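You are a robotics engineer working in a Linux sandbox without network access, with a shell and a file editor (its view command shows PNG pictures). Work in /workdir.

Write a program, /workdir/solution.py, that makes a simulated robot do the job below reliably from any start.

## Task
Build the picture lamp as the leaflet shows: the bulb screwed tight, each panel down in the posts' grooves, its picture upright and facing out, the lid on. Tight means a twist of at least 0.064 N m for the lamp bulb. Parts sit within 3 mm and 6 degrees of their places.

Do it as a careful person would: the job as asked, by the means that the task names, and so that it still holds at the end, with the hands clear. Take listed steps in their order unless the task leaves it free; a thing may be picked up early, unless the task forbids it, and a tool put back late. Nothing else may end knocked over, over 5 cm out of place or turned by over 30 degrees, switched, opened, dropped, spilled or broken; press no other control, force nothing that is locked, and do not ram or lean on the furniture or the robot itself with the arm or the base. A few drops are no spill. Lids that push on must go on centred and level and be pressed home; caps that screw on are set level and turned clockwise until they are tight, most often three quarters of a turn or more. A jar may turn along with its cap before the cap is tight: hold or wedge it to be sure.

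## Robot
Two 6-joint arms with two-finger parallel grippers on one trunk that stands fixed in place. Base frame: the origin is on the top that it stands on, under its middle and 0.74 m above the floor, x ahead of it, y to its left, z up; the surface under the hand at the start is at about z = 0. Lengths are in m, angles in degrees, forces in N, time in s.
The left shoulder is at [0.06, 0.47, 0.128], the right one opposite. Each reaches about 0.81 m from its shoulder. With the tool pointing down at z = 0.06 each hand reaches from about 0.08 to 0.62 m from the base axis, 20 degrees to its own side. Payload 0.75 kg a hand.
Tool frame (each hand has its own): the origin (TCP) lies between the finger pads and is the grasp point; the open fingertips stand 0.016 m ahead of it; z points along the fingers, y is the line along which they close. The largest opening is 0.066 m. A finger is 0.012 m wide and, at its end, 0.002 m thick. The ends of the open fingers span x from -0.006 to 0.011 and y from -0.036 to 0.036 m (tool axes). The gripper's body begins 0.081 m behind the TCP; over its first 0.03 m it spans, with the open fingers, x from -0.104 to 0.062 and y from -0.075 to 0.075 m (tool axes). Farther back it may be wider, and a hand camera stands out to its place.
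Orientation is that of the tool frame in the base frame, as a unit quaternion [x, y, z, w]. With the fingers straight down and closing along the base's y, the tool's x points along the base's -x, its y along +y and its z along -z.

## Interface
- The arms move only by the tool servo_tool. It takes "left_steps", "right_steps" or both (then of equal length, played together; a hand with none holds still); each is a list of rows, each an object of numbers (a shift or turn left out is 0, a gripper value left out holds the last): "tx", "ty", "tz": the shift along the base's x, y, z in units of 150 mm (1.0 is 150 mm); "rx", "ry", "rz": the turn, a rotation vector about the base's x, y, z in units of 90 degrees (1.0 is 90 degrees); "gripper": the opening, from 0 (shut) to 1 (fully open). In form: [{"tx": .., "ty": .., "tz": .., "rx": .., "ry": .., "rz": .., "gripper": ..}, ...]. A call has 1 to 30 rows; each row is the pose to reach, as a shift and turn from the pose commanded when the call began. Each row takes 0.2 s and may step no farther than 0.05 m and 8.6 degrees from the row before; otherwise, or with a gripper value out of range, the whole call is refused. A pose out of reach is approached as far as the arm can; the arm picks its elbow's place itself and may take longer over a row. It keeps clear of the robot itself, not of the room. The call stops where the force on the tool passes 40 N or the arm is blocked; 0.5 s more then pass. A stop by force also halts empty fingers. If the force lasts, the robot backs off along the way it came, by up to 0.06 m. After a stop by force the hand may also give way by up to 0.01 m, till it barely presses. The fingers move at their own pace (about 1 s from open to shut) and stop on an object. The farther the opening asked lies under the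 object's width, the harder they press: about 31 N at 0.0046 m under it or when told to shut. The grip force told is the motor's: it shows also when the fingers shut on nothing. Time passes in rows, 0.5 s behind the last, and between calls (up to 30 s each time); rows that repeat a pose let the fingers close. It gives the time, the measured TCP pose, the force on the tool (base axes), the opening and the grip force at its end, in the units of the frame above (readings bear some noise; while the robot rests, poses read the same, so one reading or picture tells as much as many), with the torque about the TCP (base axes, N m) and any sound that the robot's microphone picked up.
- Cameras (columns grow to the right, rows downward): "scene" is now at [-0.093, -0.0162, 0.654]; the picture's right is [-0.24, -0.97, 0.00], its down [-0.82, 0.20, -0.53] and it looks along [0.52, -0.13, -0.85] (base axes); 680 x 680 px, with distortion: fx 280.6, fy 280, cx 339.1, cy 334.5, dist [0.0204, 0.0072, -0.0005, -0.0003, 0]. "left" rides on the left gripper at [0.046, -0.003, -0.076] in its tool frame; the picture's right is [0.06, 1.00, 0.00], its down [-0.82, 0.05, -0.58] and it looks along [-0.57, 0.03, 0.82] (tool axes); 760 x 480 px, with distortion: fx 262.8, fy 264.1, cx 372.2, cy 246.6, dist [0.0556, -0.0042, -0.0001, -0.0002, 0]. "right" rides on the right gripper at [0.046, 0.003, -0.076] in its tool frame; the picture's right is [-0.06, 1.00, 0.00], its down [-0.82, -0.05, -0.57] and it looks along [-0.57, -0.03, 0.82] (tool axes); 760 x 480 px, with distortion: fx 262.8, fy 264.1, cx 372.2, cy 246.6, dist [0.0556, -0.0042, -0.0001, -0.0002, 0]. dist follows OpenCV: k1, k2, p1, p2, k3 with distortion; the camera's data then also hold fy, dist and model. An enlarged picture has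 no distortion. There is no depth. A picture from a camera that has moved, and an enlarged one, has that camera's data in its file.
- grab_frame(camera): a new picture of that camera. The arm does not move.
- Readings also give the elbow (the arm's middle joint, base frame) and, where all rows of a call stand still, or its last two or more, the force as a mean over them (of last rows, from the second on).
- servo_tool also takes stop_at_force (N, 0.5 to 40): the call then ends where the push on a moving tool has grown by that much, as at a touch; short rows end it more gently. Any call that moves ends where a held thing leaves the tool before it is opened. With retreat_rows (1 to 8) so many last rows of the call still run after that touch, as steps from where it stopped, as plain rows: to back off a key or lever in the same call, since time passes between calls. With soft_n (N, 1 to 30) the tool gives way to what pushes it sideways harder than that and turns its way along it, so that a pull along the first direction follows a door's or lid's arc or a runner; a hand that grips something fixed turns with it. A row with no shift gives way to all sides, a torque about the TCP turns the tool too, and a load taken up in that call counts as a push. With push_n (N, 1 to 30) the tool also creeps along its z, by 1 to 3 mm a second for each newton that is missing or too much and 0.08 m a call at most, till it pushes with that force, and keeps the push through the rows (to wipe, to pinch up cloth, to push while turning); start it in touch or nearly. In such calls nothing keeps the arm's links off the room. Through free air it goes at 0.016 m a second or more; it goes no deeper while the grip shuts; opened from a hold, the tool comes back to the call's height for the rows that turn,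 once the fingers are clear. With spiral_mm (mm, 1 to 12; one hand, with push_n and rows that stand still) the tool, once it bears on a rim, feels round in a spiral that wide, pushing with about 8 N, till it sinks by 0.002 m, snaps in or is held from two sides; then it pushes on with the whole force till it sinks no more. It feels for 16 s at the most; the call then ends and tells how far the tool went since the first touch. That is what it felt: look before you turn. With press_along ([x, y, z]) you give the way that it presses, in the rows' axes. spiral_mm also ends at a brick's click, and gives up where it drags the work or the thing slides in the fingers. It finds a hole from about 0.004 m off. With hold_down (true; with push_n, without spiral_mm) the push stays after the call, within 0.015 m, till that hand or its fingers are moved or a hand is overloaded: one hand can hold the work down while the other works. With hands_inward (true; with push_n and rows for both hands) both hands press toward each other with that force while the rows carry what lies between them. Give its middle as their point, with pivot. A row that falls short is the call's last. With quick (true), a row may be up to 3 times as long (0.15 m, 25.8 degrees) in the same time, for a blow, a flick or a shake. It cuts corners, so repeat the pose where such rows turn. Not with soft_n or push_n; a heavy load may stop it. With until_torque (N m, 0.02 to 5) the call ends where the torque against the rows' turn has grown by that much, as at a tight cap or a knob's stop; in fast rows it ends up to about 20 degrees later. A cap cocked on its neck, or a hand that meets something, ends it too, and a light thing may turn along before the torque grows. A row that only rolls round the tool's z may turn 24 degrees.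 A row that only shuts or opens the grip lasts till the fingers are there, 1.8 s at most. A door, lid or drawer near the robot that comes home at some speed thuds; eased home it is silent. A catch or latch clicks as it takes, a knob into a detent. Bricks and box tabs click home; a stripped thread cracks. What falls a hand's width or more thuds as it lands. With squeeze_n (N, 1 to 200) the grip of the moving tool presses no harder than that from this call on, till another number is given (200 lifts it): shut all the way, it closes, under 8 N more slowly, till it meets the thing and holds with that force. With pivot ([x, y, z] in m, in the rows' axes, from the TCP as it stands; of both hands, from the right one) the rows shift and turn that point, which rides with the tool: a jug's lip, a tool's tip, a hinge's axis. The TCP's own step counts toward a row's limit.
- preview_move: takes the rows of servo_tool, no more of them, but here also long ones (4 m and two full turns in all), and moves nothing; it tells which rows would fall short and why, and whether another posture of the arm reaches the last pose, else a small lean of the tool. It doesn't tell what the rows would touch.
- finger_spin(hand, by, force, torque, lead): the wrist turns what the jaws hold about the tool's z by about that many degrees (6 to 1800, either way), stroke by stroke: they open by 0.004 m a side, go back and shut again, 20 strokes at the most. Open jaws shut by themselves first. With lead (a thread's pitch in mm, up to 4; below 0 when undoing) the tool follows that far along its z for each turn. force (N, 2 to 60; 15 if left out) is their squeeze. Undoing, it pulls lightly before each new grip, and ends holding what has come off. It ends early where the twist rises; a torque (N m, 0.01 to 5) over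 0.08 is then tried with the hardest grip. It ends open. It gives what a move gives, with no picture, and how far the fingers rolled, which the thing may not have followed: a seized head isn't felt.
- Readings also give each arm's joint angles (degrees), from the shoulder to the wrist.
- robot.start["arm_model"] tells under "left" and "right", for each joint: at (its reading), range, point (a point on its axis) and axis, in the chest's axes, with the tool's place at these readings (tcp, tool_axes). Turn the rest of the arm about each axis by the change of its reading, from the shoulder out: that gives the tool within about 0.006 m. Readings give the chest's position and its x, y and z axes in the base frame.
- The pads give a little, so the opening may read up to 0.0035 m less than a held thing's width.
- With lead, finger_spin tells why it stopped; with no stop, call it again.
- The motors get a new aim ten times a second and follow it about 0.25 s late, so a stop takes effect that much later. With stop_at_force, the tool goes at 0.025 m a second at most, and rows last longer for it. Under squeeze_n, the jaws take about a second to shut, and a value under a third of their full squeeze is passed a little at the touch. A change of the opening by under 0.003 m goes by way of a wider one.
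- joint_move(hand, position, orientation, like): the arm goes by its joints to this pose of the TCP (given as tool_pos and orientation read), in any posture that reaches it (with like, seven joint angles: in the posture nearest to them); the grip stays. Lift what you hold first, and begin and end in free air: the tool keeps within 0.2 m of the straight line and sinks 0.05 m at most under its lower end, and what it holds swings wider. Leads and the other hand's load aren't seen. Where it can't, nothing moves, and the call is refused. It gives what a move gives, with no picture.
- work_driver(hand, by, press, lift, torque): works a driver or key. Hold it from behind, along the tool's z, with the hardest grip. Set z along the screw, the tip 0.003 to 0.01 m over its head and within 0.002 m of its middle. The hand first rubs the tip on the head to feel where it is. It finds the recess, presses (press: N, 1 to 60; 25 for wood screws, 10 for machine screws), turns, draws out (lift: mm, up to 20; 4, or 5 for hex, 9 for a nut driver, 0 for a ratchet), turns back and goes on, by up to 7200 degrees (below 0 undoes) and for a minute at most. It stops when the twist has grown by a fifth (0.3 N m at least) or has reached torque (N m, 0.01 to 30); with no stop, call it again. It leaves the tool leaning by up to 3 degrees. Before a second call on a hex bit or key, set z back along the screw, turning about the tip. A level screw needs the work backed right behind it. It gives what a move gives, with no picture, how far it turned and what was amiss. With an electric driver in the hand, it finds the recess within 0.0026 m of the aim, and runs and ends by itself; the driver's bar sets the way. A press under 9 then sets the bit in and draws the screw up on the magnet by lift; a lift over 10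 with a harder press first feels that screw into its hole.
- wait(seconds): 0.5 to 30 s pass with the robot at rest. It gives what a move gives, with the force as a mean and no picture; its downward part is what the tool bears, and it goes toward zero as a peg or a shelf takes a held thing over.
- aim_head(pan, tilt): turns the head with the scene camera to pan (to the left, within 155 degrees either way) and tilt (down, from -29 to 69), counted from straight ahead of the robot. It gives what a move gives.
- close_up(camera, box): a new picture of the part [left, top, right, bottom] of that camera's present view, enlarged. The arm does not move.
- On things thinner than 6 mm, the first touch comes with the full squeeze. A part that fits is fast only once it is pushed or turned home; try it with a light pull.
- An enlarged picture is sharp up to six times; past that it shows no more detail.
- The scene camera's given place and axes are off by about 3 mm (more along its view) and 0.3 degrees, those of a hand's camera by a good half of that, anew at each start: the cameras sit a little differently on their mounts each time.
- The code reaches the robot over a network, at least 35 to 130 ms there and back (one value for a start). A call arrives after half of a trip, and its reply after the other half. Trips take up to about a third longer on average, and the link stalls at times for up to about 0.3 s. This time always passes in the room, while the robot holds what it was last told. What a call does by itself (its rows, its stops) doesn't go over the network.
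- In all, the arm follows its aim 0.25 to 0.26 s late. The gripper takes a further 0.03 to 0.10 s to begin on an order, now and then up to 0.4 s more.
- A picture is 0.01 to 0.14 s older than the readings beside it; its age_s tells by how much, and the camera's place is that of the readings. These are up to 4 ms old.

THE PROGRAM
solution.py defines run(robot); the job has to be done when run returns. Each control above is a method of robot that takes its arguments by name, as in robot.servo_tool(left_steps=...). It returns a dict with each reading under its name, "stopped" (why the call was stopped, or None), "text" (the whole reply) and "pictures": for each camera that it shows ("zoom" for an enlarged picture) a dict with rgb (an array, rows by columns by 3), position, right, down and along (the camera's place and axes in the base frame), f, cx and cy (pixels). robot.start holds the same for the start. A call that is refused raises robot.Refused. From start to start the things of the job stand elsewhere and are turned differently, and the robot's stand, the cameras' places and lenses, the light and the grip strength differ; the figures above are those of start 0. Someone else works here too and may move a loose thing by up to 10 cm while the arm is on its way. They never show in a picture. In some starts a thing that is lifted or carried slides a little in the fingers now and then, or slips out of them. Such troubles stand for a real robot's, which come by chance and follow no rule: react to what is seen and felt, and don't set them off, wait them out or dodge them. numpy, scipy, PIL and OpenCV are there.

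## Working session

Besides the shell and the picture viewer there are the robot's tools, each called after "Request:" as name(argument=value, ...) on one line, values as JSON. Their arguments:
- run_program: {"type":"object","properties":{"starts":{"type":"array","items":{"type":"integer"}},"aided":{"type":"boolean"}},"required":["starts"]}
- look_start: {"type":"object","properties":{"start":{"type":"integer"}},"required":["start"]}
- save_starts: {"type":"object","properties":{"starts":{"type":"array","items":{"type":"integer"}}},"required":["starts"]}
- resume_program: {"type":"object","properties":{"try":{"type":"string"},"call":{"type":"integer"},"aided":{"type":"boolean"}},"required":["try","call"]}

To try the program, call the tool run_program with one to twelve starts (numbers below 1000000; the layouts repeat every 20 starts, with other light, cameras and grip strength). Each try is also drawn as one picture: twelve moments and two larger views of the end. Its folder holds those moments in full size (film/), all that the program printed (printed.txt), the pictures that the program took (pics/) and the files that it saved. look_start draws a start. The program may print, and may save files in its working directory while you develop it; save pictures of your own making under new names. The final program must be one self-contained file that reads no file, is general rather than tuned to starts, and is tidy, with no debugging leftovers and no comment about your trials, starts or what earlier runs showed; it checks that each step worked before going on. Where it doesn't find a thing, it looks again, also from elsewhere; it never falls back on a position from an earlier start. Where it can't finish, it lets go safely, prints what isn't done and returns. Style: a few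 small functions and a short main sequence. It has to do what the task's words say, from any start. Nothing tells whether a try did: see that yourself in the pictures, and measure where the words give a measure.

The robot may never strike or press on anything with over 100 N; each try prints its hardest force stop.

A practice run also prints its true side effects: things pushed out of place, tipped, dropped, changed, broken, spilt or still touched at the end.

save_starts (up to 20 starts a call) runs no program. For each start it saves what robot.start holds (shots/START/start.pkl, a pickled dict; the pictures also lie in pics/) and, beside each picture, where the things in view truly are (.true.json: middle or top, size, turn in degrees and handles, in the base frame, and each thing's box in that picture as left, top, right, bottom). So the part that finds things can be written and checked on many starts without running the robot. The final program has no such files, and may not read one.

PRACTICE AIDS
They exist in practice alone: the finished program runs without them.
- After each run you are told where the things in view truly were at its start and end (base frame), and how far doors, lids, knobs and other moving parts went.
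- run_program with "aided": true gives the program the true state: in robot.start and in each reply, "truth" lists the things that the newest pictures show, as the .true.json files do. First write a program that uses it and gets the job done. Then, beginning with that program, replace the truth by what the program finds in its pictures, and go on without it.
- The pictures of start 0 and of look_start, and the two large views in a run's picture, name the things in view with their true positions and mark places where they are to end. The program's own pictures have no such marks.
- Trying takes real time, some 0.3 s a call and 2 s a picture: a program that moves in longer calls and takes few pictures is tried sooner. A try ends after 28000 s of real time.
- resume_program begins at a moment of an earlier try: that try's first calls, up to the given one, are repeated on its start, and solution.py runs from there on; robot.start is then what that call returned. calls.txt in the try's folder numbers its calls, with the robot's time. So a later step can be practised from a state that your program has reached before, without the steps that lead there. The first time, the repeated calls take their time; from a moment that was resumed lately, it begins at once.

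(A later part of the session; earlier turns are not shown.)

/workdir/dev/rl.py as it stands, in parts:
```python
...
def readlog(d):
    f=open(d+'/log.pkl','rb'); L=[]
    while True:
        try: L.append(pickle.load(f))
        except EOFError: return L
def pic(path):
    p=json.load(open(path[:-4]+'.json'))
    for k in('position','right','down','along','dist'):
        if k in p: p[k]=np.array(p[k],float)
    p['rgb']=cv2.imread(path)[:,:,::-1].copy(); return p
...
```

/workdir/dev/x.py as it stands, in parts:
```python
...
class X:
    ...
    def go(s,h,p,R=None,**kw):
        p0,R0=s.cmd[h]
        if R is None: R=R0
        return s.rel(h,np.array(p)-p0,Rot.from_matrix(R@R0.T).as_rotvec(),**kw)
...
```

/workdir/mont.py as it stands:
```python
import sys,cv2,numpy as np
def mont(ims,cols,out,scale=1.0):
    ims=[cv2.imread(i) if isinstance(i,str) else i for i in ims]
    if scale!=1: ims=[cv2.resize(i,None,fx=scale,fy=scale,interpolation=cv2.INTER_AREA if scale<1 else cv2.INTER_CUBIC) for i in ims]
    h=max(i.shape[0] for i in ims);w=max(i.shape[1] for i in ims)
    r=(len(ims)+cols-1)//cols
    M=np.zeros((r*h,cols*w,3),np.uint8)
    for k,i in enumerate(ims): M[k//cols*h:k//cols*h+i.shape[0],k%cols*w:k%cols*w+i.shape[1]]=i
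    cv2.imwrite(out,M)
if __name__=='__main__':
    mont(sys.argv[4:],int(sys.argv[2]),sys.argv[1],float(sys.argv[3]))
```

View /workdir/v/a.png

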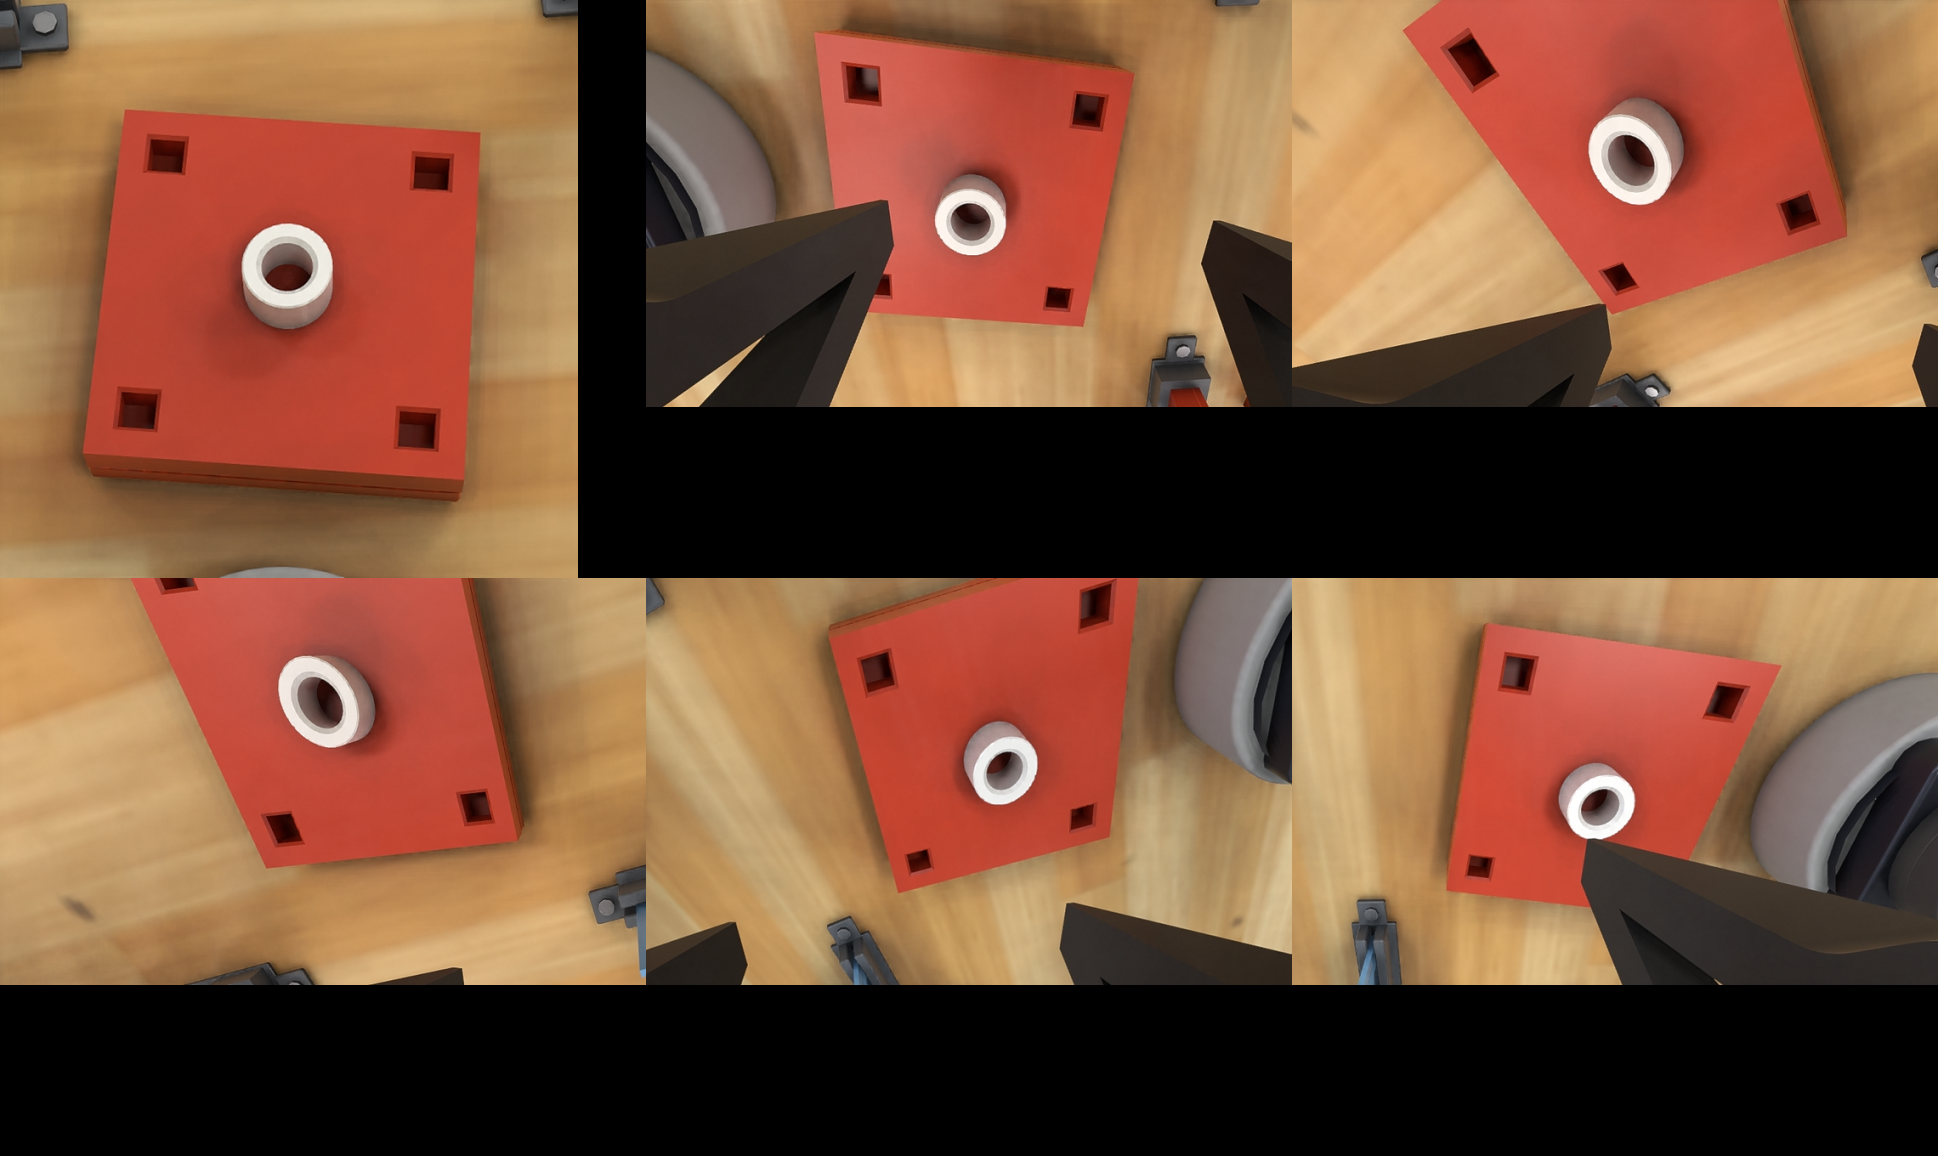

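```bash
cd /workdir; mkdir -p src; cat > src/a_geom.py <<'E'
"""Builds the picture lamp: the bulb, four posts, four picture panels and the lid.

Every part is found by fitting its outline to the pictures. The same fits tell where the hands truly
are and how a part sits in the fingers, so each part is lined up by sight and checked afterwards.
Poses are 4 x 4 matrices in the robot's base frame; lengths are in m and angles in radians.
"""
import itertools

import cv2
import numpy as np
from scipy.spatial import ConvexHull
from scipy.spatial.transform import Rotation

MM, DEG = 0.001, np.pi / 180
QUARTER = np.pi / 2


class Trouble(Exception):
    """A step did not work."""


# ---------------------------------------------------------------- poses

def shift(x=0.0, y=0.0, z=0.0):
    pose = np.eye(4)
    pose[:3, 3] = x, y, z
    return pose


def turn(x=0.0, y=0.0, z=0.0):
    pose = np.eye(4)
    pose[:3, :3] = cv2.Rodrigues(np.array([x, y, z], float))[0]
    return pose


def inverse(pose):
    return np.linalg.inv(pose)


def motion(six):
    """The pose made of a shift and a rotation vector."""
    return shift(*six[:3]) @ turn(*six[3:])


def six_of(pose):
    return np.r_[pose[:3, 3], Rotation.from_matrix(pose[:3, :3]).as_rotvec()]


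def offset(goal, pose):
    """The shift and rotation vector, in base axes, that lead from pose to goal."""
    return np.r_[goal[:3, 3] - pose[:3, 3], six_of(goal @ inverse(pose))[3:]]


def carry(pose, points):
    return np.asarray(points) @ pose[:3, :3].T + pose[:3, 3]


def length(vectors):
    return np.linalg.norm(vectors, axis=-1)


def yaw_of(pose):
    return np.arctan2(pose[1, 0], pose[0, 0])


def tilt_of(pose):
    return np.arccos(np.clip(pose[2, 2], -1, 1))


def wrap(angle, period=2 * np.pi):
    return (angle + period / 2) % period - period / 2


def spread(mm, degrees):
    """The covariance of a pose that is uncertain by so much along and about each axis."""
    return np.diag(np.r_[np.ones(3) * mm * MM, np.ones(3) * degrees * DEG] ** 2 + 1e-14)


E
cat > src/b_shape.py <<'E'
# ---------------------------------------------------------------- shapes (given in mm)

def block(xs, ys, zs):
    return np.array(list(itertools.product(xs, ys, zs)), float)


def ring(radius, z, sides=32):
    angles = np.arange(sides) * 2 * np.pi / sides
    return np.c_[radius * np.cos(angles), radius * np.sin(angles), np.full(sides, z)]


def square(half, z, x=0.0, y=0.0):
    return np.array([[x + a * half, y + b * half, z] for a, b in ((1, 1), (-1, 1), (-1, -1), (1, -1))])


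def lathe(*profile):
    return np.vstack([ring(radius, z) for radius, z in profile])


class Shape:
    """Convex pieces, each given by its corners, and closed lines (points, normal) drawn on them."""

    def __init__(self, pieces, lines=()):
        self.pieces = [np.array(piece) * MM for piece in pieces]
        self.corners = np.vstack(self.pieces)
        self.planes, edges = [], []
        for piece in self.pieces:
            hull = ConvexHull(piece)
            self.planes.append(np.unique(hull.equations.round(7), axis=0))
            normals = hull.equations[:, :3]
            for face, corner in np.ndindex(hull.neighbors.shape):
                other = hull.neighbors[face, corner]
                if other > face and normals[face] @ normals[other] < 0.99999:
                    edges.append([*piece[np.delete(hull.simplices[face], corner)], normals[face], normals[other]])
        self.sharp = [edge[2] @ edge[3] < 0.5 for edge in edges]
        for points, normal in lines:
            edges += [[a * MM, b * MM, normal, normal] for a, b in zip(points, np.roll(points, 1, axis=0))]
        self.sharp = np.r_[self.sharp, np.ones(len(edges) - len(self.sharp))] > 0
        self.edges = np.array(edges, float)

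    def outline(self, eye, step):
        """Points on the edges that show from the eye, and the edges' directions."""
        start, end, first, second = self.edges.transpose(1, 0, 2)
        faces = [((eye - start) * normal).sum(1) > 0 for normal in (first, second)]
        shown = (faces[0] ^ faces[1]) | (faces[0] & self.sharp)
        start, way = start[shown], (end - start)[shown]
        sizes = length(way)
        ends = np.cumsum(sizes)
        marks = np.arange(step / 2, sizes.sum(), step)
        edge = np.searchsorted(ends, marks)
        along = (way / sizes[:, None])[edge]
        return start[edge] + along * (marks - (ends - sizes)[edge])[:, None], along

    def hides(self, eye, points, margin):
        """Which points lie in or behind the shape, grown by the margin."""
        hidden = np.zeros(len(points), bool)
        for planes in self.planes:
            slope = (points - eye) @ planes[:, :3].T + 1e-12
            cut = (margin - planes[:, 3] - planes[:, :3] @ eye) / slope
            hidden |= np.where(slope < 0, cut, 0).max(1, initial=0) < np.where(slope > 0, cut, 1).min(1, initial=1)
        return hidden


class Body:
    """A shape at a pose. Where it hides other things, it is taken to be larger by its margin."""

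    def __init__(self, name, shape, pose, margin=0.7 * MM):
        self.name, self.shape, self.pose, self.margin = name, shape, pose, margin

    def at(self, pose):
        return Body(self.name, self.shape, pose, self.margin)

    def corners(self):
        return carry(self.pose, self.shape.corners)


E
cat > src/d_view.py <<'E'
# ---------------------------------------------------------------- fitting shapes to pictures

def camera_pose(picture):
    pose = shift(*picture["position"])
    pose[:3, :3] = Rotation.from_matrix(np.c_[picture["right"], picture["down"], picture["along"]]).as_matrix()
    return pose


class View:
    """A picture without distortion, with the pose of its camera."""

    def __init__(self, picture):
        self.pose = camera_pose(picture)
        self.focal = np.array([picture["f"], picture.get("fy", picture["f"])])
        self.centre = np.array([picture["cx"], picture["cy"]])
        self.rgb = np.ascontiguousarray(picture["rgb"], np.uint8)
        if picture.get("dist") is not None:
            lens = np.array([[self.focal[0], 0, self.centre[0]], [0, self.focal[1], self.centre[1]], [0, 0, 1]])
            self.rgb = cv2.undistort(self.rgb, lens, np.array(picture["dist"], float))
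        self.size = np.array(self.rgb.shape[1::-1])
        self.tones = np.log(cv2.GaussianBlur(self.rgb.astype(np.float32), (0, 0), 0.8) + 40)

    def project(self, points):
        local = carry(inverse(self.pose), points)
        return local[..., :2] / np.maximum(local[..., 2:], 0.005) * self.focal + self.centre

    def on_level(self, pixels, z):
        """Where the pixels' rays meet the level z."""
        flat = (np.atleast_2d(pixels) - self.centre) / self.focal
        rays = np.c_[flat, np.ones(len(flat))] @ self.pose[:3, :3].T
        return self.pose[:3, 3] + rays * (z - self.pose[2, 3]) / np.minimum(rays[:, 2:], -1e-6)

    def holds(self, pixels, border=3):
        return ((pixels > border) & (pixels < self.size - 1 - border)).all(-1)

    def shows(self, points, bodies, own=None):
        """Which points are in the picture and not behind one of the bodies."""
        seen = self.holds(self.project(points))
        for body in bodies:
            local = inverse(body.pose)
            margin = -0.05 * MM if body is own else body.margin
            seen[seen] = ~body.shape.hides(carry(local, self.pose[:3, 3]), carry(local, points[seen]), margin)
        return seen

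    def outline(self, bodies, others=(), step=1.2 * MM):
        """The visible points on the bodies' edges, and the edges' normals in the picture."""
        found = []
        for body in bodies:
            points, along = body.shape.outline(carry(inverse(body.pose), self.pose[:3, 3]), step)
            pair = carry(body.pose, np.stack([points, points + along * 0.1 * MM], 1))
            found.append(pair[self.shows(pair[:, 0], [*bodies, *others], body)])
        pairs = np.vstack(found)
        way = np.diff(self.project(pairs), axis=1)[:, 0]
        return pairs[:, 0], np.c_[-way[:, 1], way[:, 0]] / (length(way)[:, None] + 1e-12)

    def edge_maps(self, scale, pad):
        """For each of 12 directions, how clearly an edge runs across it, in a picture shrunk by scale."""
        small = cv2.resize(self.tones, None, fx=1 / scale, fy=1 / scale, interpolation=cv2.INTER_AREA)
        across, down = (cv2.Sobel(small, cv2.CV_32F, *order) / 4 for order in ((1, 0), (0, 1)))
        total = np.sqrt((across ** 2 + down ** 2).sum(2)) + 1e-6
        maps = []
        for angle in np.arange(12) * np.pi / 12:
            share = length(across * float(np.cos(angle)) + down * float(np.sin(angle))) / total
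            maps.append(cv2.GaussianBlur(share ** 12 * total ** 2 / (total ** 2 + 0.15 ** 2), (0, 0), 0.8))
        return np.pad(maps, ((0, 0), (pad, pad), (pad, pad)), constant_values=0.1)

    def search(self, choices, others, reach, grain):
        """Slides each choice of bodies over the picture; gives (score, choice, shift in pixels), best first."""
        per_metre = self.focal[0] / length(choices[0][0].corners().mean(0) - self.pose[:3, 3])
        scale = max(1.0, grain * per_metre)
        pad = int(np.ceil(reach * per_metre / scale))
        maps, results = self.edge_maps(scale, pad + 1), []
        for index, bodies in enumerate(choices):
            points, normals = self.outline(bodies, others, max(2 * grain, 1.2 * MM))
            pixels = np.rint((self.project(points) + 0.5) / scale + 0.5).astype(int)
            ways = np.rint(np.arctan2(normals[:, 1], normals[:, 0]) * 12 / np.pi).astype(int) % 12
            score = np.zeros((2 * pad + 1, 2 * pad + 1), np.float32)
            for way, (u, v) in zip(ways, pixels):
                score += maps[way, v:v + 2 * pad + 1, u:u + 2 * pad + 1]
            _, best, _, place = cv2.minMaxLoc(score)
            results.append((best / (len(points) + 10), index, (np.array(place) - pad) * scale))
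        return sorted(results, key=lambda result: -result[0]), scale

    def edges_near(self, pixels, normals, width):
        """How far along its normal the likeliest edge lies from each pixel, and how clear it is."""
        steps = np.arange(-np.ceil(2.5 * width) - 2, np.ceil(2.5 * width) + 2.1, 0.5)
        grid = pixels[:, None] + normals[:, None] * steps[:, None]
        along = (normals[:, ::-1] * [1, -1])[:, None]
        profile = sum(cv2.remap(self.tones, (grid + side * along).astype(np.float32), None, cv2.INTER_CUBIC,
                                borderMode=cv2.BORDER_REPLICATE) for side in (-3, -1.5, 0, 1.5, 3)) / 5
        slope = length(profile[:, 2:] - profile[:, :-2])
        before, here, after = slope[:, :-2], slope[:, 1:-1], slope[:, 2:]
        places = steps[2:-2] + 0.25 * (before - after) / np.minimum(before - 2 * here + after, -1e-9)
        clear = np.where((here > before) & (here >= after), here ** 2 / (here ** 2 + 0.03 ** 2), 0)
        best = np.arange(len(pixels)), (clear * here ** 0.3 * np.exp(-0.5 * (steps[2:-2] / width) ** 2)).argmax(1)
        return np.where(clear[best] > 0, places[best], 0), clear[best]

    def slopes(self, points, frame):
        """How the points' pixels change with a small motion of the frame that carries them."""
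        steps = [frame @ motion(1e-5 * axis) @ inverse(frame) for axis in np.eye(6)]
        return np.stack([self.project(carry(step, points)) - self.project(points) for step in steps], -1) / 1e-5

    def refine(self, bodies, others, frame, doubt, slide=(0, 0), width=3.0):
        """Moves the bodies together till their edges lie on the picture's; doubt is given in the frame's axes."""
        prior, six = inverse(doubt), np.zeros(6)
        points = self.outline(bodies, others)[0]
        aim = self.project(points) + slide
        for _ in range(3 * (len(points) > 0)):
            moved = carry(frame @ motion(six) @ inverse(frame), points)
            slopes = self.slopes(moved, frame @ shift(*six[:3])).reshape(-1, 6) / np.sqrt(len(points))
            miss = (aim - self.project(moved)).ravel() / np.sqrt(len(points))
            six += np.linalg.solve(slopes.T @ slopes + prior, slopes.T @ miss - prior @ six)
        for near in np.geomspace(max(width, 1.5), 1.5, 8).tolist() + [1.5] * 3:
            move = frame @ motion(six) @ inverse(frame)
            points, normals = self.outline([body.at(move @ body.pose) for body in bodies], others)
            if len(points) < 15:
                return Fit(np.eye(4), np.zeros(6), np.zeros((6, 6)), 0.0, 0)
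            miss, clear = self.edges_near(self.project(points), normals, near)
            weight = clear / (1 + (2 * miss / near) ** 2) ** 2 * EDGE_WEIGHT
            slopes = np.einsum("na,nak->nk", normals, self.slopes(points, frame @ shift(*six[:3])))
            knowledge = slopes.T * weight @ slopes
            six += np.linalg.solve(knowledge + prior, slopes.T @ (weight * miss) - prior @ six)
        found = np.mean((clear > 0.15) & (abs(miss) < 1.5))
        return Fit(frame @ motion(six) @ inverse(frame), six, knowledge, found, len(points))

    def fit(self, bodies, others, frame, doubt, reach, grain=0.8 * MM, tries=(np.eye(4),)):
        """Finds the bodies within reach of where they are thought to be, after any of the tried motions."""
        moves = [frame @ attempt @ inverse(frame) for attempt in tries]
        choices = [[body.at(move @ body.pose) for body in bodies] for move in moves]
        ranking, scale = self.search(choices, others, reach, grain)
        fits = []
        for _, index, slide in ranking[:3]:
            fit = self.refine(choices[index], others, frame @ tries[index], doubt, slide, 1.5 * scale)
            fits.append(fit._replace(move=fit.move @ moves[index]))
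        return max(fits, key=lambda fit: fit.found)


E
sed -i 's/^import itertools/import collections\nimport itertools/' src/a_geom.py
python3 - <<'E'
s=open('src/d_view.py').read()
s=s.replace('''
def camera_pose''','''
EDGE_WEIGHT = 0.3  # of one edge point, per square pixel
Fit = collections.namedtuple("Fit", "move six knowledge found points")


def camera_pose''',1)
open('src/d_view.py','w').write(s)
E
cat > src/c_kit.py <<'E'
UP = (0, 0, 1)
DECK, PITCH = 24, 40
BASE = Shape([block((-54, 54), (-54, 54), (0, DECK)), lathe((12.5, DECK), (12.5, 44))],
             [(square(half, DECK, x, y), UP) for x, y, _ in square(PITCH, 0) for half in (6.2,)])
FINGER = Shape([np.vstack([block((-6, 6), (0, 2), (16,)), block((-25, 25), (0, 30), (-70,))])])
E
cat > dev/ld.py <<'E'
import sys,glob; sys.path.insert(0,'/workdir/dev'); sys.path.insert(0,'/workdir')
from rl import *
from mont import mont
for _f in sorted(glob.glob('/workdir/src/*.py')): exec(compile(open(_f).read(),_f,'exec'))
np.set_printoptions(precision=2,suppress=True,linewidth=200)
U=np.r_[[1e3]*3,[1/DEG]*3]
def draw(v,bodies,others=(),col=(0,255,0),im=None,k=1):
    if im is None: im=cv2.resize(v.rgb[:,:,::-1],None,fx=k,fy=k,interpolation=cv2.INTER_CUBIC)
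    P,N=v.outline(bodies,others)
    for p in (v.project(P)+.5)*k-.5: cv2.circle(im,tuple(np.rint(p*16).astype(int)),10,col,-1,cv2.LINE_AA,4)
    return im
def pose_of(o,h):
    T=shift(*o[h+'_tool_pos']); T[:3,:3]=Rotation.from_quat(o[h+'_orientation']).as_matrix(); return T
def shots(d):
    """(call no, camera, picture, last reading) for each picture of a run"""
    L=readlog(d); F=[f for f in sorted(glob.glob(d+'/pics/*.png'),key=lambda f:int(f.split('/')[-1].split('_')[0])) if not f.split('/')[-1].startswith('000_')]; out=[]; last=L[0][3]
    for i,n,kw,o,dt in L[1:]:
        if 'left_tool_pos' in o: last=o
        for c in o['pictures']: out.append((i,kw.get('camera',c),last))
    F=F[len(F)-len(out):]
    return [(i,c,f,o) for (i,c,o),f in zip(out,F)]
E
cat > t.py <<'E'
import sys; sys.path.insert(0,'dev')
from ld import *
import time
d='runs/005_start10'; S=shots(d); o0=readlog(d)[0][3]
v=View(pic(S[0][2])); b=Body('base',BASE,shift(.136,-.011)@turn(z=81*DEG))
t=time.time(); f=v.fit([b],[],b.pose,spread([10,10,5],[.3,.3,5]),.02,1.5*MM); print(f.six*U,f.found,f.points,time.time()-t); b.pose=f.move@b.pose
ims=[draw(v,[b])[100:]]
for i,c,fn,o in [S[k] for k in(1,20,23,40,45)]:
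    v=View(pic(fn)); T=pose_of(o,c); fg=[Body('f',FINGER,T@turn(z=a)@shift(y=.033)) for a in(0,np.pi)]
    t=time.time(); f=v.fit([b],fg,T,spread(10,4),.03,2*MM,[turn(z=a*DEG) for a in(-6,-3,0,3,6)]); print(c,f.six*U,f.found,f.points,time.time()-t,np.sqrt(np.diag(inverse(f.knowledge)))*U)
    ims.append(draw(v,fg,im=draw(v,[b.at(f.move@b.pose)],fg),col=(255,255,0)))
mont(ims,3,'v/a.png',.85)
E
python3 t.py
```

```text
[-0.92 -0.48 -2.52  0.2   0.01  0.45] 0.778343949044586 785 0.09856224060058594
left [ 9.71  1.2  -2.4   2.73 -2.02 -0.93] 0.6968838526912181 706 0.24508905410766602 [0.36 0.8  0.28 0.37 0.16 0.09]
left [ 3.38  9.36 -2.55  2.3   0.89 -1.68] 0.6912521440823327 583 0.2019789218902588 [0.38 0.33 0.24 0.15 0.19 0.09]
left [-0.09  2.54 14.01  1.03  3.23 -0.63] 0.6294416243654822 591 0.18998050689697266 [1.38 0.69 0.71 0.21 0.35 0.11]
right [ 1.64 -5.25 -1.33 -2.37  0.17 -0.68] 0.691970802919708 685 0.21797680854797363 [0.58 0.64 0.32 0.23 0.2  0.08]
right [ 4.51 -5.22 -1.92 -3.19 -0.23  2.39] 0.8746312684365781 678 0.22029352188110352 [0.64 0.39 0.34 0.17 0.27 0.07]
```

View /workdir/v/a.png

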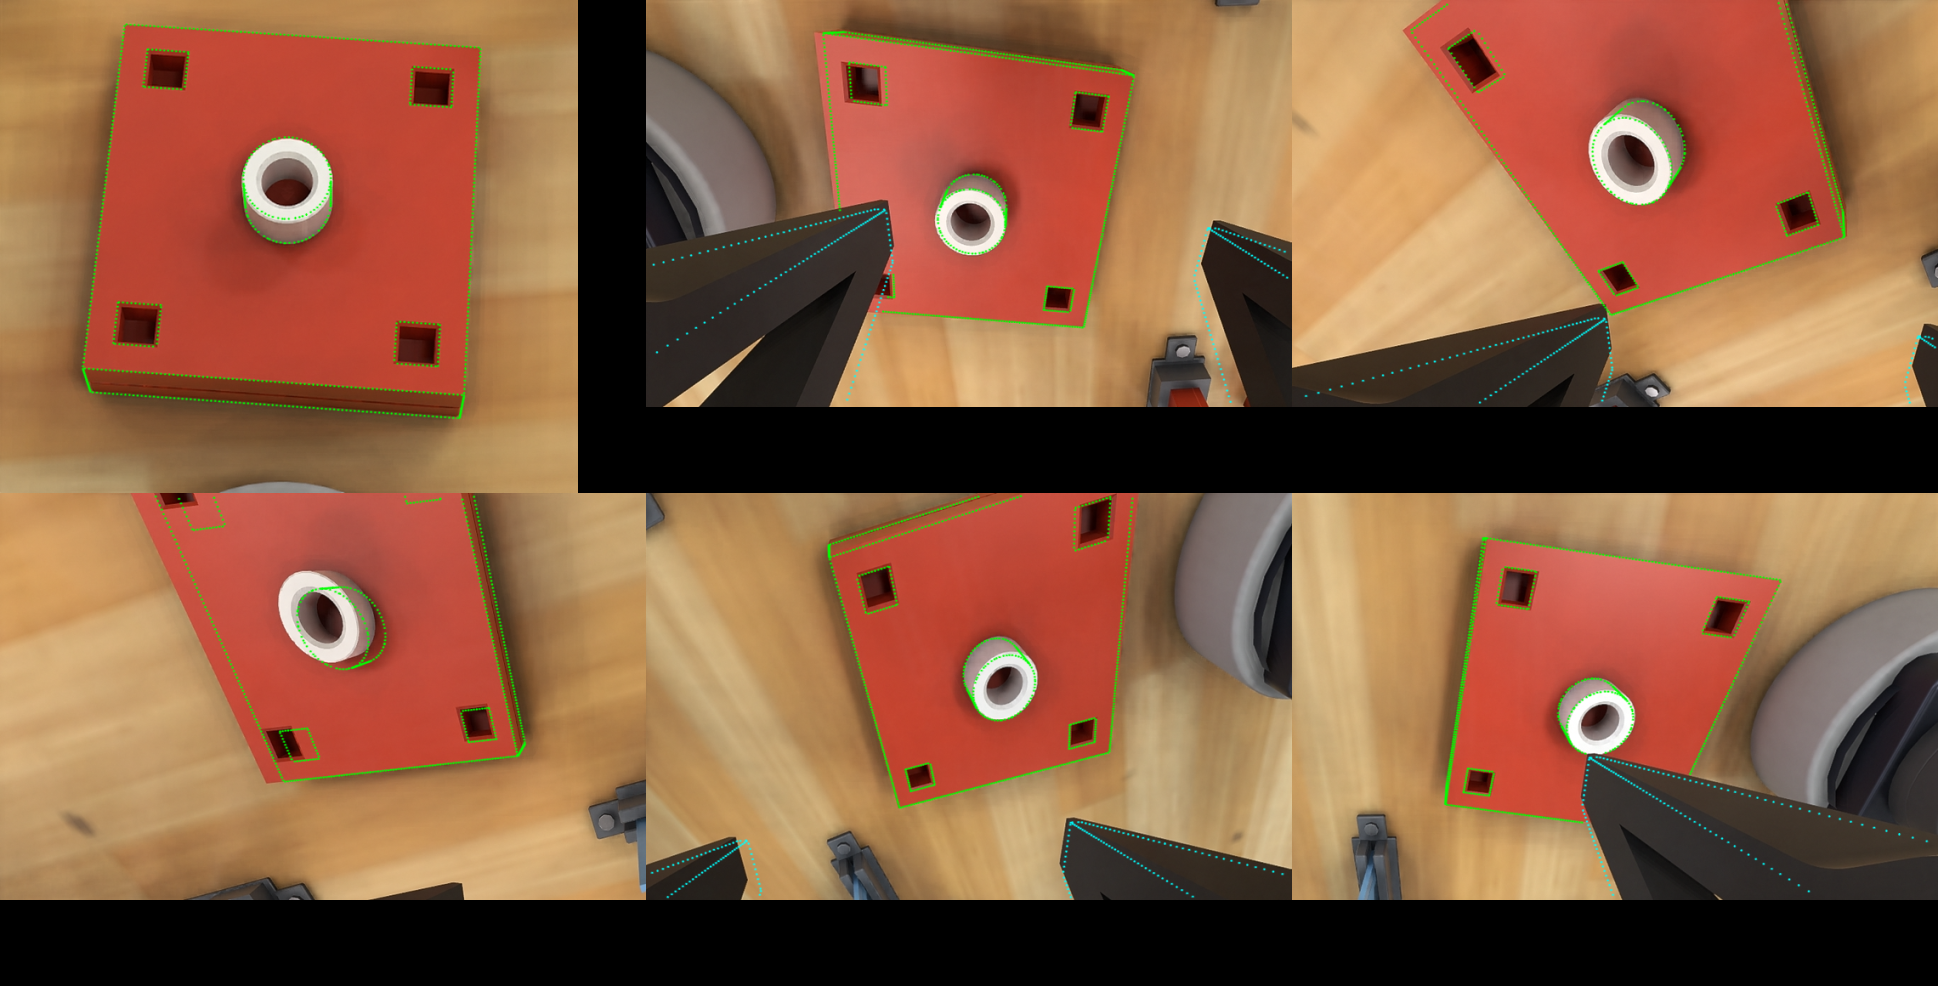

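```bash
cd /workdir; python3 - <<'E'
s=open('src/d_view.py').read()
a=s.index('    def refine(')
s=s[:a]+'''    def slid(self, bodies, frame, doubt, six, slide):
        """The likeliest motion, from six on, that shifts the bodies' picture by slide pixels."""
        middle = np.mean([body.corners().mean(0) for body in bodies], axis=0)
        aim = self.project(carry(about(frame, six), middle)) + slide
        for _ in range(3):
            point = carry(about(frame, six), middle)
            slopes = self.slopes(point, frame @ shift(*six[:3]))
            six = six + doubt @ slopes.T @ inverse(slopes @ doubt @ slopes.T) @ (aim - self.project(point))
        return six

    def refine(self, bodies, others, frame, doubt, six, width):
        """Moves the bodies together, from six on, till their edges lie on those of the picture."""
        prior = inverse(doubt)
        for near in np.geomspace(max(width, 1.5), 1.5, 8).tolist() + [1.5] * 2:
            move = about(frame, six)
            points, normals = self.outline([body.at(move @ body.pose) for body in bodies], others)
            if len(points) < 15:
                return Fit(np.eye(4), np.zeros(6), np.zeros((6, 6)), 0.0, 0)
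            miss, clear = self.edges_near(self.project(points), normals, near)
            weight = clear / (1 + (miss / near) ** 2 / (0.25 if near < 2 else 1)) ** 2 * EDGE_WEIGHT
            slopes = np.einsum("na,nak->nk", normals, self.slopes(points, frame @ shift(*six[:3])))
            knowledge, pull = slopes.T * weight @ slopes, prior * (near / 1.5) ** 2
            six = six + np.linalg.solve(knowledge + pull, slopes.T @ (weight * miss) - pull @ six)
        found = np.sum(clear * np.exp(-0.5 * miss ** 2)) / (len(points) + 5)
        return Fit(about(frame, six), six, knowledge, found, len(points))

    def fit(self, bodies, others, frame, doubt, reach, grain=0.8 * MM, tries=12):
        """Finds the bodies within reach of their poses; the motion and its doubt are in the frame's axes."""
        guesses = np.random.default_rng(0).multivariate_normal(np.zeros(6), doubt, tries // 2)
        guesses = np.vstack([np.zeros(6), guesses, -guesses])
        guesses = [self.slid(bodies, frame, doubt, six, self.slide_back(bodies, frame, six)) for six in guesses]
        choices = [[body.at(about(frame, six) @ body.pose) for body in bodies] for six in guesses]
        ranking, scale = self.search(choices, others, reach, grain)
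        starts = [self.slid(bodies, frame, doubt, guesses[index], slide) for _, index, slide in ranking[:3]]
        fits = [self.refine(bodies, others, frame, doubt, six, wide * scale) for six in starts for wide in (1, 2.5)]
        return max(fits, key=lambda fit: fit.found)

    def slide_back(self, bodies, frame, six):
        middle = np.mean([body.corners().mean(0) for body in bodies], axis=0)
        return self.project(middle) - self.project(carry(about(frame, six), middle))


'''
open('src/d_view.py','w').write(s)
s=open('src/a_geom.py').read()
s=s.replace('''def six_of''','''def about(frame, six):
    """The motion six, given in the frame's axes and about its origin, as one in the base frame."""
    return frame @ motion(six) @ inverse(frame)


def six_of''')
open('src/a_geom.py','w').write(s)
E
cat >> dev/ld.py <<'E'
def tune(make,par,steps,data,rounds=2,doubt=spread(5,3)):
    """data: list of [view,[poses],others]; line scans on each parameter with refits of the pose"""
    def ev(p,keep=False):
        sh=make(**p); r=[]
        for D in data:
            v,ps,ot=D[:3]; f=v.refine([Body('x',sh,q) for q in ps],ot,ps[0],D[3] if len(D)>3 else doubt,np.zeros(6),2.0); r.append(f.found)
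            if keep: D[1]=[f.move@q for q in ps]
        return np.mean(r)
    for rd in range(rounds):
        for k,st in steps.items():
            xs=par[k]+st*np.arange(-2,3)/(1+rd*.7); ys=np.array([ev({**par,k:x}) for x in xs]); i=ys.argmax()
            par[k]=float(xs[i]+((xs[1]-xs[0])*.5*(ys[i-1]-ys[i+1])/(ys[i-1]-2*ys[i]+ys[i+1]-1e-12) if 0<i<4 else 0))
            sc=ev(par,True)
        print({k:round(v,2) for k,v in par.items()},round(sc,3),flush=True)
    return par
E
cat > t.py <<'E'
import sys; sys.path.insert(0,'dev')
from ld import *
import time
def make(deck,pitch,half,R,top,r1,inner,depth,r2,d2):
    return Shape([block((-54, 54), (-54, 54), (0, deck)), lathe((R, deck), (R, top))],[(square(half, deck, x, y), UP) for x, y, _ in square(pitch, 0)]+[(ring(r1,top),UP)])
par=dict(deck=24,pitch=39.3,half=6.3,R=12.7,top=44,r1=8.7,inner=5,depth=1,r2=7,d2=1); sh=make(**par)
d='runs/005_start10'; S=shots(d); o0=readlog(d)[0][3]
b=Body('base',sh,shift(.136,-.011)@turn(z=81*DEG)); data=[]
t=time.time()
for i,c,fn,o in S[19:]:
    v=View(pic(fn)); T=pose_of(o,c); fg=[Body('f',FINGER,T@turn(z=a)@shift(y=.033),.003) for a in(0,np.pi)]
    f=v.fit([b],fg,T,spread(7,2.5),.03,2*MM,40); print(round(f.found,2),end=' ')
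    if f.found>.6: data.append([v,[f.move@b.pose],fg])
print(time.time()-t)
tune(make,par,dict(pitch=.3,half=.2,R=.2,r1=.2,top=.5,deck=.5),data[::2])
E
OMP_NUM_THREADS=1 python3 t.py
```

```text
0.73 0.65 0.75 0.61 0.72 0.69 0.73 0.75 0.69 0.63 0.64 0.65 0.76 0.71 0.69 0.71 0.73 0.8 0.67 0.74 0.66 0.63 0.74 0.61 0.71 0.64 0.7 0.64 0.64 0.69 0.73 0.66 0.7 0.69 0.68 0.66 17.932937145233154
{'deck': 24.47, 'pitch': 39.9, 'half': 6.34, 'R': 12.93, 'top': 43.0, 'r1': 8.64, 'inner': 5, 'depth': 1, 'r2': 7, 'd2': 1} 0.855
{'deck': 24.18, 'pitch': 40.01, 'half': 6.33, 'R': 13.01, 'top': 42.41, 'r1': 8.82, 'inner': 5, 'depth': 1, 'r2': 7, 'd2': 1} 0.882
```

```bash
cd /workdir; python3 - <<'E'
s=open('t.py').read()
s=s.replace("deck=24,pitch=39.3,half=6.3,R=12.7,top=44,r1=8.7","deck=26,pitch=40,half=6.33,R=13,top=44,r1=8.8").replace("S[19:]","S[1:]").replace("if f.found>.6: data","res.append((i,c,o,v.pose,f,b.pose)); data").replace("data=[]","data=[]; res=[]").replace("data[::2]","data[18::2]")
s+="pickle.dump([(*r[:4],tuple(r[4]),r[5]) for r in res],open('v/res.pkl','wb'))\n"
open('t.py','w').write(s)
E
OMP_NUM_THREADS=1 python3 t.py
cat > t2.py <<'E'
import sys; sys.path.insert(0,'dev')
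from ld import *; from kin import Kin,J6
from scipy.optimize import least_squares
res=pickle.load(open('v/res.pkl','rb')); o0=readlog('runs/005_start10')[0][3]
for h in('left','right'):
    k=Kin(o0['arm_model'][h],np.array([0,0,.128])); D=[]
    for i,c,o,C,f,bp in res:
        if c!=h: continue
        f=Fit(*f); M=inverse(pose_of(o0,h))@camera_pose(o0['pictures'][h]); T=C@inverse(M)
        q=k.ik(T[:3,3],T[:3,:3],np.radians(o[h+'_joint angles'])[J6]); Tt=inverse(f.move)@T
        qt=k.ik(Tt[:3,3],Tt[:3,:3],q)
        print(i,round(f.found,2),np.round(q/DEG),offset(Tt,T)*U,(qt-q)/DEG)
E
python3 t2.py
```

```text
0.9 0.89 0.88 0.88 0.88 0.88 0.86 0.87 0.9 0.89 0.89 0.88 0.87 0.88 0.89 0.89 0.88 0.88 0.87 0.87 0.84 0.78 0.85 0.9 0.93 0.92 0.8 0.82 0.78 0.75 0.94 0.9 0.85 0.78 0.86 0.9 0.84 0.89 0.84 0.82 0.84 0.81 0.82 0.83 0.84 0.81 0.84 0.79 0.91 0.82 0.86 0.79 0.91 0.79 27.625185251235962
{'deck': 25.67, 'pitch': 40.02, 'half': 6.33, 'R': 13.02, 'top': 44.19, 'r1': 8.84, 'inner': 5, 'depth': 1, 'r2': 7, 'd2': 1} 0.859
{'deck': 25.41, 'pitch': 40.03, 'half': 6.34, 'R': 13.0, 'top': 43.89, 'r1': 8.82, 'inner': 5, 'depth': 1, 'r2': 7, 'd2': 1} 0.863
18 0.9 [ 78.  23.  75.  -0.  83. -13.] [-2.84 -6.01 -2.12  0.31 -3.57 -4.72] [ 2.04  0.77 -0.74 -3.65 -0.51 -2.15]
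28 0.89 [ 77.  23.  75.  -0.  83. -13.] [-3.01 -5.94 -2.25  0.4  -3.59 -4.73] [ 2.07  0.77 -0.71 -3.68 -0.49 -2.12]
38 0.88 [ 76.  23.  75.  -0.  83. -14.] [-3.07 -6.06 -1.92  0.52 -3.68 -4.73] [ 2.14  0.8  -0.82 -3.79 -0.37 -2.04]
57 0.88 [ 76.  25.  75.  -0.  83. -13.] [-2.69 -5.77 -2.29  0.4  -3.53 -4.83] [ 2.05  0.76 -0.71 -3.71 -0.49 -2.11]
67 0.88 [ 76.  25.  75.  -0.  83. -13.] [-2.97 -5.6  -2.3   0.43 -3.55 -4.83] [ 2.08  0.73 -0.66 -3.72 -0.49 -2.09]
77 0.88 [ 76.  23.  75.  -0.  83. -13.] [-3.18 -5.92 -2.05  0.48 -3.69 -4.71] [ 2.14  0.77 -0.74 -3.78 -0.43 -2.03]
96 0.86 [ 76.  23.  77.  -0.  83. -13.] [-2.46 -6.02 -1.84  0.31 -3.5  -4.8 ] [ 2.04  0.72 -0.72 -3.65 -0.53 -2.11]
106 0.87 [ 76.  23.  76.  -0.  84. -13.] [-2.88 -6.11 -2.08  0.47 -3.63 -4.74] [ 2.12  0.83 -0.83 -3.76 -0.39 -2.05]
116 0.9 [ 76.  23.  74.  -0.  83. -13.] [-2.96 -6.26 -2.13  0.46 -3.7  -4.67] [ 2.1   0.84 -0.83 -3.75 -0.43 -2.09]
135 0.89 [ 76.  23.  75.   2.  83. -13.] [-2.72 -5.69 -2.59  0.34 -3.65 -4.68] [ 2.05  0.78 -0.74 -3.71 -0.5  -2.12]
145 0.89 [ 76.  23.  75.   1.  83. -13.] [-2.89 -5.88 -2.18  0.39 -3.64 -4.69] [ 2.08  0.78 -0.78 -3.71 -0.44 -2.1 ]
155 0.88 [ 76.  23.  75.  -1.  83. -13.] [-2.94 -6.18 -1.94  0.58 -3.66 -4.72] [ 2.12  0.86 -0.86 -3.78 -0.33 -2.07]
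174 0.87 [ 76.  23.  75.  -0.  85. -13.] [-2.62 -6.11 -2.12  0.4  -3.51 -4.7 ] [ 2.08  0.81 -0.8  -3.68 -0.44 -2.09]
184 0.88 [ 76.  23.  75.  -0.  84. -13.] [-2.77 -6.15 -2.02  0.46 -3.59 -4.69] [ 2.1   0.84 -0.86 -3.72 -0.37 -2.06]
194 0.89 [ 76.  23.  75.  -0.  83. -13.] [-3.09 -6.13 -1.99  0.49 -3.7  -4.71] [ 2.12  0.82 -0.83 -3.77 -0.39 -2.06]
213 0.89 [ 76.  23.  75.  -0.  83. -12.] [-3.09 -6.35 -1.94  0.48 -3.66 -4.7 ] [ 2.14  0.86 -0.91 -3.75 -0.35 -2.04]
223 0.88 [ 76.  23.  75.  -0.  83. -13.] [-3.14 -6.16 -2.    0.48 -3.66 -4.73] [ 2.13  0.81 -0.82 -3.75 -0.4  -2.06]
233 0.88 [ 76.  23.  75.  -0.  83. -14.] [-2.94 -6.13 -1.95  0.48 -3.65 -4.72] [ 2.11  0.83 -0.86 -3.75 -0.36 -2.08]
242 0.87 [69. 21. 64. -0. 98. 15.] [-1.74 -6.89 -1.85  0.54 -3.59 -3.95] [ 2.1   0.66 -0.61 -3.67 -0.82 -2.17]
245 0.87 [76. 11. 95. -1. 61. 47.] [-2.57 -7.83 -0.25  0.4  -4.01 -5.12] [ 1.93  0.87 -0.97 -3.65 -0.52 -2.21]
248 0.84 [ 65.  30.  51.   0. 100. -15.] [-3.46 -6.53  0.12  0.98 -3.95 -3.75] [ 2.28  0.49 -0.76 -4.07 -0.5  -2.09]
251 0.78 [40. 10. 99. 28. 81. 13.] [ 0.45 -1.6  -5.34  1.16 -3.72 -4.51] [ 1.91  0.31 -0.55 -3.65 -0.98 -2.07]
254 0.85 [70.  9. 79.  0. 93. 56.] [ 1.52 -7.63 -0.88  0.57 -3.58 -4.09] [ 1.92  1.02 -1.16 -3.6  -0.56 -2.29]
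257 0.9 [ 73.  -2. 114.   6.  41. 117.] [-1.79 -6.56  0.7   0.75 -5.01 -5.01] [ 1.89  0.76 -0.97 -4.52 -0.42 -1.7 ]
260 0.93 [74. 30. 57. -0. 94.  8.] [-3.05 -6.24 -2.56  0.11 -3.56 -4.01] [ 1.91  0.5  -0.28 -3.49 -1.08 -2.25]
263 0.92 [ 68.  36.  43.  20. 101.  95.] [-1.69 -6.6  -6.56 -0.2  -4.03 -3.06] [ 1.77  1.01 -1.26 -3.79 -0.7  -2.36]
266 0.8 [61. 21. 65.  0. 96.  7.] [-1.25 -6.74 -0.05  1.09 -3.74 -4.05] [ 2.22  0.48 -0.68 -3.88 -0.67 -2.05]
269 0.82 [ 63.  13.  94.  29.  67. -44.] [-3.53 -1.68 -6.33  0.16 -4.21 -4.6 ] [ 1.89  0.32 -0.16 -3.54 -1.01 -2.35]
272 0.78 [68. 16. 84.  0. 80. 16.] [-0.55 -6.36 -1.66  0.47 -3.53 -4.87] [ 1.96  0.55 -0.44 -3.54 -0.98 -2.24]
275 0.75 [ 49.  21.  78.  31.  91. -57.] [-2.59 -1.37 -7.18  0.64 -3.8  -3.92] [ 1.82  0.06  0.01 -3.59 -0.99 -2.39]
278 0.94 [ 77.  34.  42.   0. 104. -37.] [-4.52 -4.53 -2.72  0.04 -3.44 -3.42] [ 1.93  0.06  0.49 -3.47 -1.27 -2.25]
281 0.9 [ 69.  -3. 103.  11.  54. 101.] [-0.3  -6.54 -0.55  0.88 -5.11 -4.37] [ 1.98  0.92 -1.13 -4.34 -0.5  -1.88]
284 0.85 [63. 12. 77.  0. 92. 14.] [ 0.04 -6.11 -0.98  0.84 -3.63 -4.17] [ 2.1   0.43 -0.35 -3.64 -1.   -2.11]
287 0.78 [ 60.  39.  44.  18. 102. -51.] [-4.21 -4.73 -4.63  0.72 -3.86 -3.45] [ 2.07  0.38 -0.54 -3.93 -0.54 -2.12]
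290 0.86 [73. 21. 72.  0. 89. 43.] [-0.82 -7.62 -1.77  0.37 -3.55 -4.34] [ 1.93  1.01 -1.18 -3.6  -0.49 -2.23]
293 0.9 [ 80.  37.  44. -11.  95. -56.] [-5.53 -4.83 -0.39  0.55 -3.82 -3.8 ] [ 2.01  0.11  0.48 -3.72 -1.14 -2.17]
300 0.84 [ 70.  37.  45.   0.  99. -18.] [-2.74  2.3   1.15  0.62 -2.03  1.42] [ 1.02 -0.98  1.52 -1.73 -1.8  -0.61]
303 0.89 [ 77.  13.  79.  -8.  69. -64.] [-2.75  4.19  2.73  0.51 -2.59  1.83] [ 1.25 -0.15  0.15 -2.31 -1.1  -0.36]
306 0.84 [72.  8. 86. -0. 87. 48.] [-2.41  3.21 -0.31  0.63 -1.72  1.87] [ 1.21 -0.31  0.47 -1.48 -1.28 -0.51]
309 0.82 [69.  8. 92.  9. 69. -2.] [-2.96  2.56 -0.41  0.79 -2.23  1.81] [ 1.23 -0.51  0.81 -1.69 -1.74 -0.56]
312 0.84 [72. 18. 75.  0. 89.  3.] [-2.29  3.38  0.39  0.47 -1.9   1.81] [ 1.17 -0.22  0.26 -1.69 -1.06 -0.56]
315 0.81 [  67.   37.   55.   20.  104. -107.] [-2.2   2.51 -2.63  1.08 -1.59  1.31] [ 0.82 -0.58  1.   -1.32 -1.77 -1.14]
318 0.82 [72.  7. 83.  0. 92. 36.] [-1.95  3.31 -0.16  0.49 -1.77  1.77] [ 1.21 -0.2   0.29 -1.55 -1.1  -0.53]
321 0.83 [ 56.  21.  74.  12.  82. -24.] [-2.66  1.23 -0.89  0.15 -2.3   1.7 ] [ 1.1  -0.86  1.32 -1.77 -1.75 -0.77]
324 0.84 [ 72.  21.  76.   0.  84. -17.] [-2.6   2.96  0.72  0.57 -2.01  1.97] [ 1.18 -0.43  0.55 -1.77 -1.27 -0.56]
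327 0.81 [  60.   16.   86.   23.   81. -114.] [-1.89  1.49 -2.74  0.75 -2.08  1.69] [ 0.96 -0.51  0.88 -1.37 -1.74 -1.15]
330 0.84 [72. 11. 92.  0. 79. 55.] [-2.52  3.88  0.01  0.37 -1.61  2.04] [ 1.22 -0.02  0.02 -1.47 -0.85 -0.48]
333 0.79 [ 68.  33.  49.  10.  99. -80.] [-1.34  2.34 -0.75  0.86 -1.8   1.26] [ 0.76 -0.79  1.35 -1.41 -1.88 -1.03]
336 0.91 [74. 25. 72.  0. 86. -8.] [-2.54  2.76  0.3   0.86 -1.8   1.94] [ 1.05 -0.56  0.81 -1.55 -1.56 -0.7 ]
339 0.82 [ 65.  28.  61.   7. 103.  41.] [-3.78  2.45 -0.41  0.69 -1.96  1.56] [ 1.24 -0.86  1.2  -1.62 -1.71 -0.56]
342 0.86 [72. 14. 82.  0. 86. 18.] [-2.17  4.47  0.24  0.08 -1.69  2.  ] [ 1.23  0.3  -0.48 -1.62 -0.4  -0.59]
345 0.79 [69.  2. 91.  7. 81. 33.] [-2.69  2.55 -0.54  0.67 -2.07  1.7 ] [ 1.34 -0.5   0.7  -1.65 -1.52 -0.4 ]
348 0.91 [74. 22. 70.  0. 89. 36.] [-2.77  3.13 -0.14  0.83 -1.82  1.75] [ 1.09 -0.47  0.77 -1.55 -1.57 -0.59]
351 0.79 [ 47.   1. 104.  19.  70. -17.] [-3.26  0.01 -2.28 -0.06 -2.32  1.9 ] [ 1.24 -0.91  1.31 -1.59 -1.77 -0.8 ]
```

```bash
cd /workdir; cat > solution.py <<'E'
import sys; sys.path.insert(0,'/workdir/dev')
from x import *; from kin import *
def run(robot):
    x=X(robot); r=x.r
    park={'left':[.3,.42,.3],'right':[.28,-.42,.3]}
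    for h in park:
        x.o=r.joint_move(hand=h,position=park[h],orientation=[0,1,0,0]); x.cmd[h]=(np.array(park[h]),down(0))
    rng=np.random.default_rng(0); h='right'
    k=Kin(robot.start['arm_model'][h],np.array([0,0,.128]))
    x.go(h,[.2,-.02,.2],down(0)); x.go(h,[.17,-.02,.15],down(90))
    q0=k.ik(*x.cmd[h],k.at)
    def play(Q):
        p0,R0=x.cmd[h]; rows=[]
        for q in Q:
            p,R=k.fk(q); a=(p-p0)/.15; b=Rot.from_matrix(R@R0.T).as_rotvec()/(np.pi/2)
            rows.append(dict(zip(('tx','ty','tz','rx','ry','rz'),map(float,(*a,*b)))))
        x.o=r.servo_tool(right_steps=rows); x.cmd[h]=(p,R)
        qr=np.radians(x.o[h+'_joint angles'])[J6]; a,B,J,_=k.fk(qr,True); pp,RR=x.pose(h)
        e=np.r_[pp-a,Rot.from_matrix(RR@B.T).as_rotvec()]; W=np.diag([1/1e-4**2]*3+[1/7e-4**2]*3)
        return qr+np.linalg.solve(J.T@W@J+np.eye(6)/5e-4**2,J.T@W@e)
    b=np.radians([.8,0,1.4,1.3,-1.3,1.5]); bs=np.radians([.8,3.2,1.4,1.3,-1.3,1.5])
    pats={'A':(b,[-1,-1,0]),'A2':(b,[-1,0]),'B':(b,[-1,-1,-.66,-.33,0]),'Bh':(b,[-1,-1,-.5,0,0,0]),'C':(b,[-1,.85,-.7,.6,-.5,.42,-.35,.28,-.21,.14,-.07,0]),
      'Cs':(bs*.7,[-1,.85,-.7,.6,-.5,.42,-.35,.28,-.21,.14,-.07,0]),'As':(bs,[-1,-1,-.5,0]),'big':(2*b,[-1,-1,-.5,0])}
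    for name,(bb,pat) in pats.items():
        E=[];T=[]
        for i in range(16):
            q=q0+np.radians(rng.uniform(-.3,.3,6))*(bb!=0)*[.5,1,1,1,1,1]
            qr=play([q+bb*s for s in pat]); E.append(np.degrees(qr-q))
            p,R=x.pose(h); c,C=x.cmd[h]; T.append((p+R[:,2]*.08-c-C[:,2]*.08)*1e3)
        E=np.array(E)[1:];T=np.array(T)[1:]
        q2=play([q]*8)
        print(name,'mean',E.mean(0).round(2),'sd',E.std(0).round(3),'tip sd',T.std(0).round(2),'creep',np.degrees(q2-qr).round(2))
    for i in range(10):
        q[1]+=np.radians(.3); qr=play([q]); print(np.degrees(qr-q0).round(2))
E
```

```text
(no output)
```

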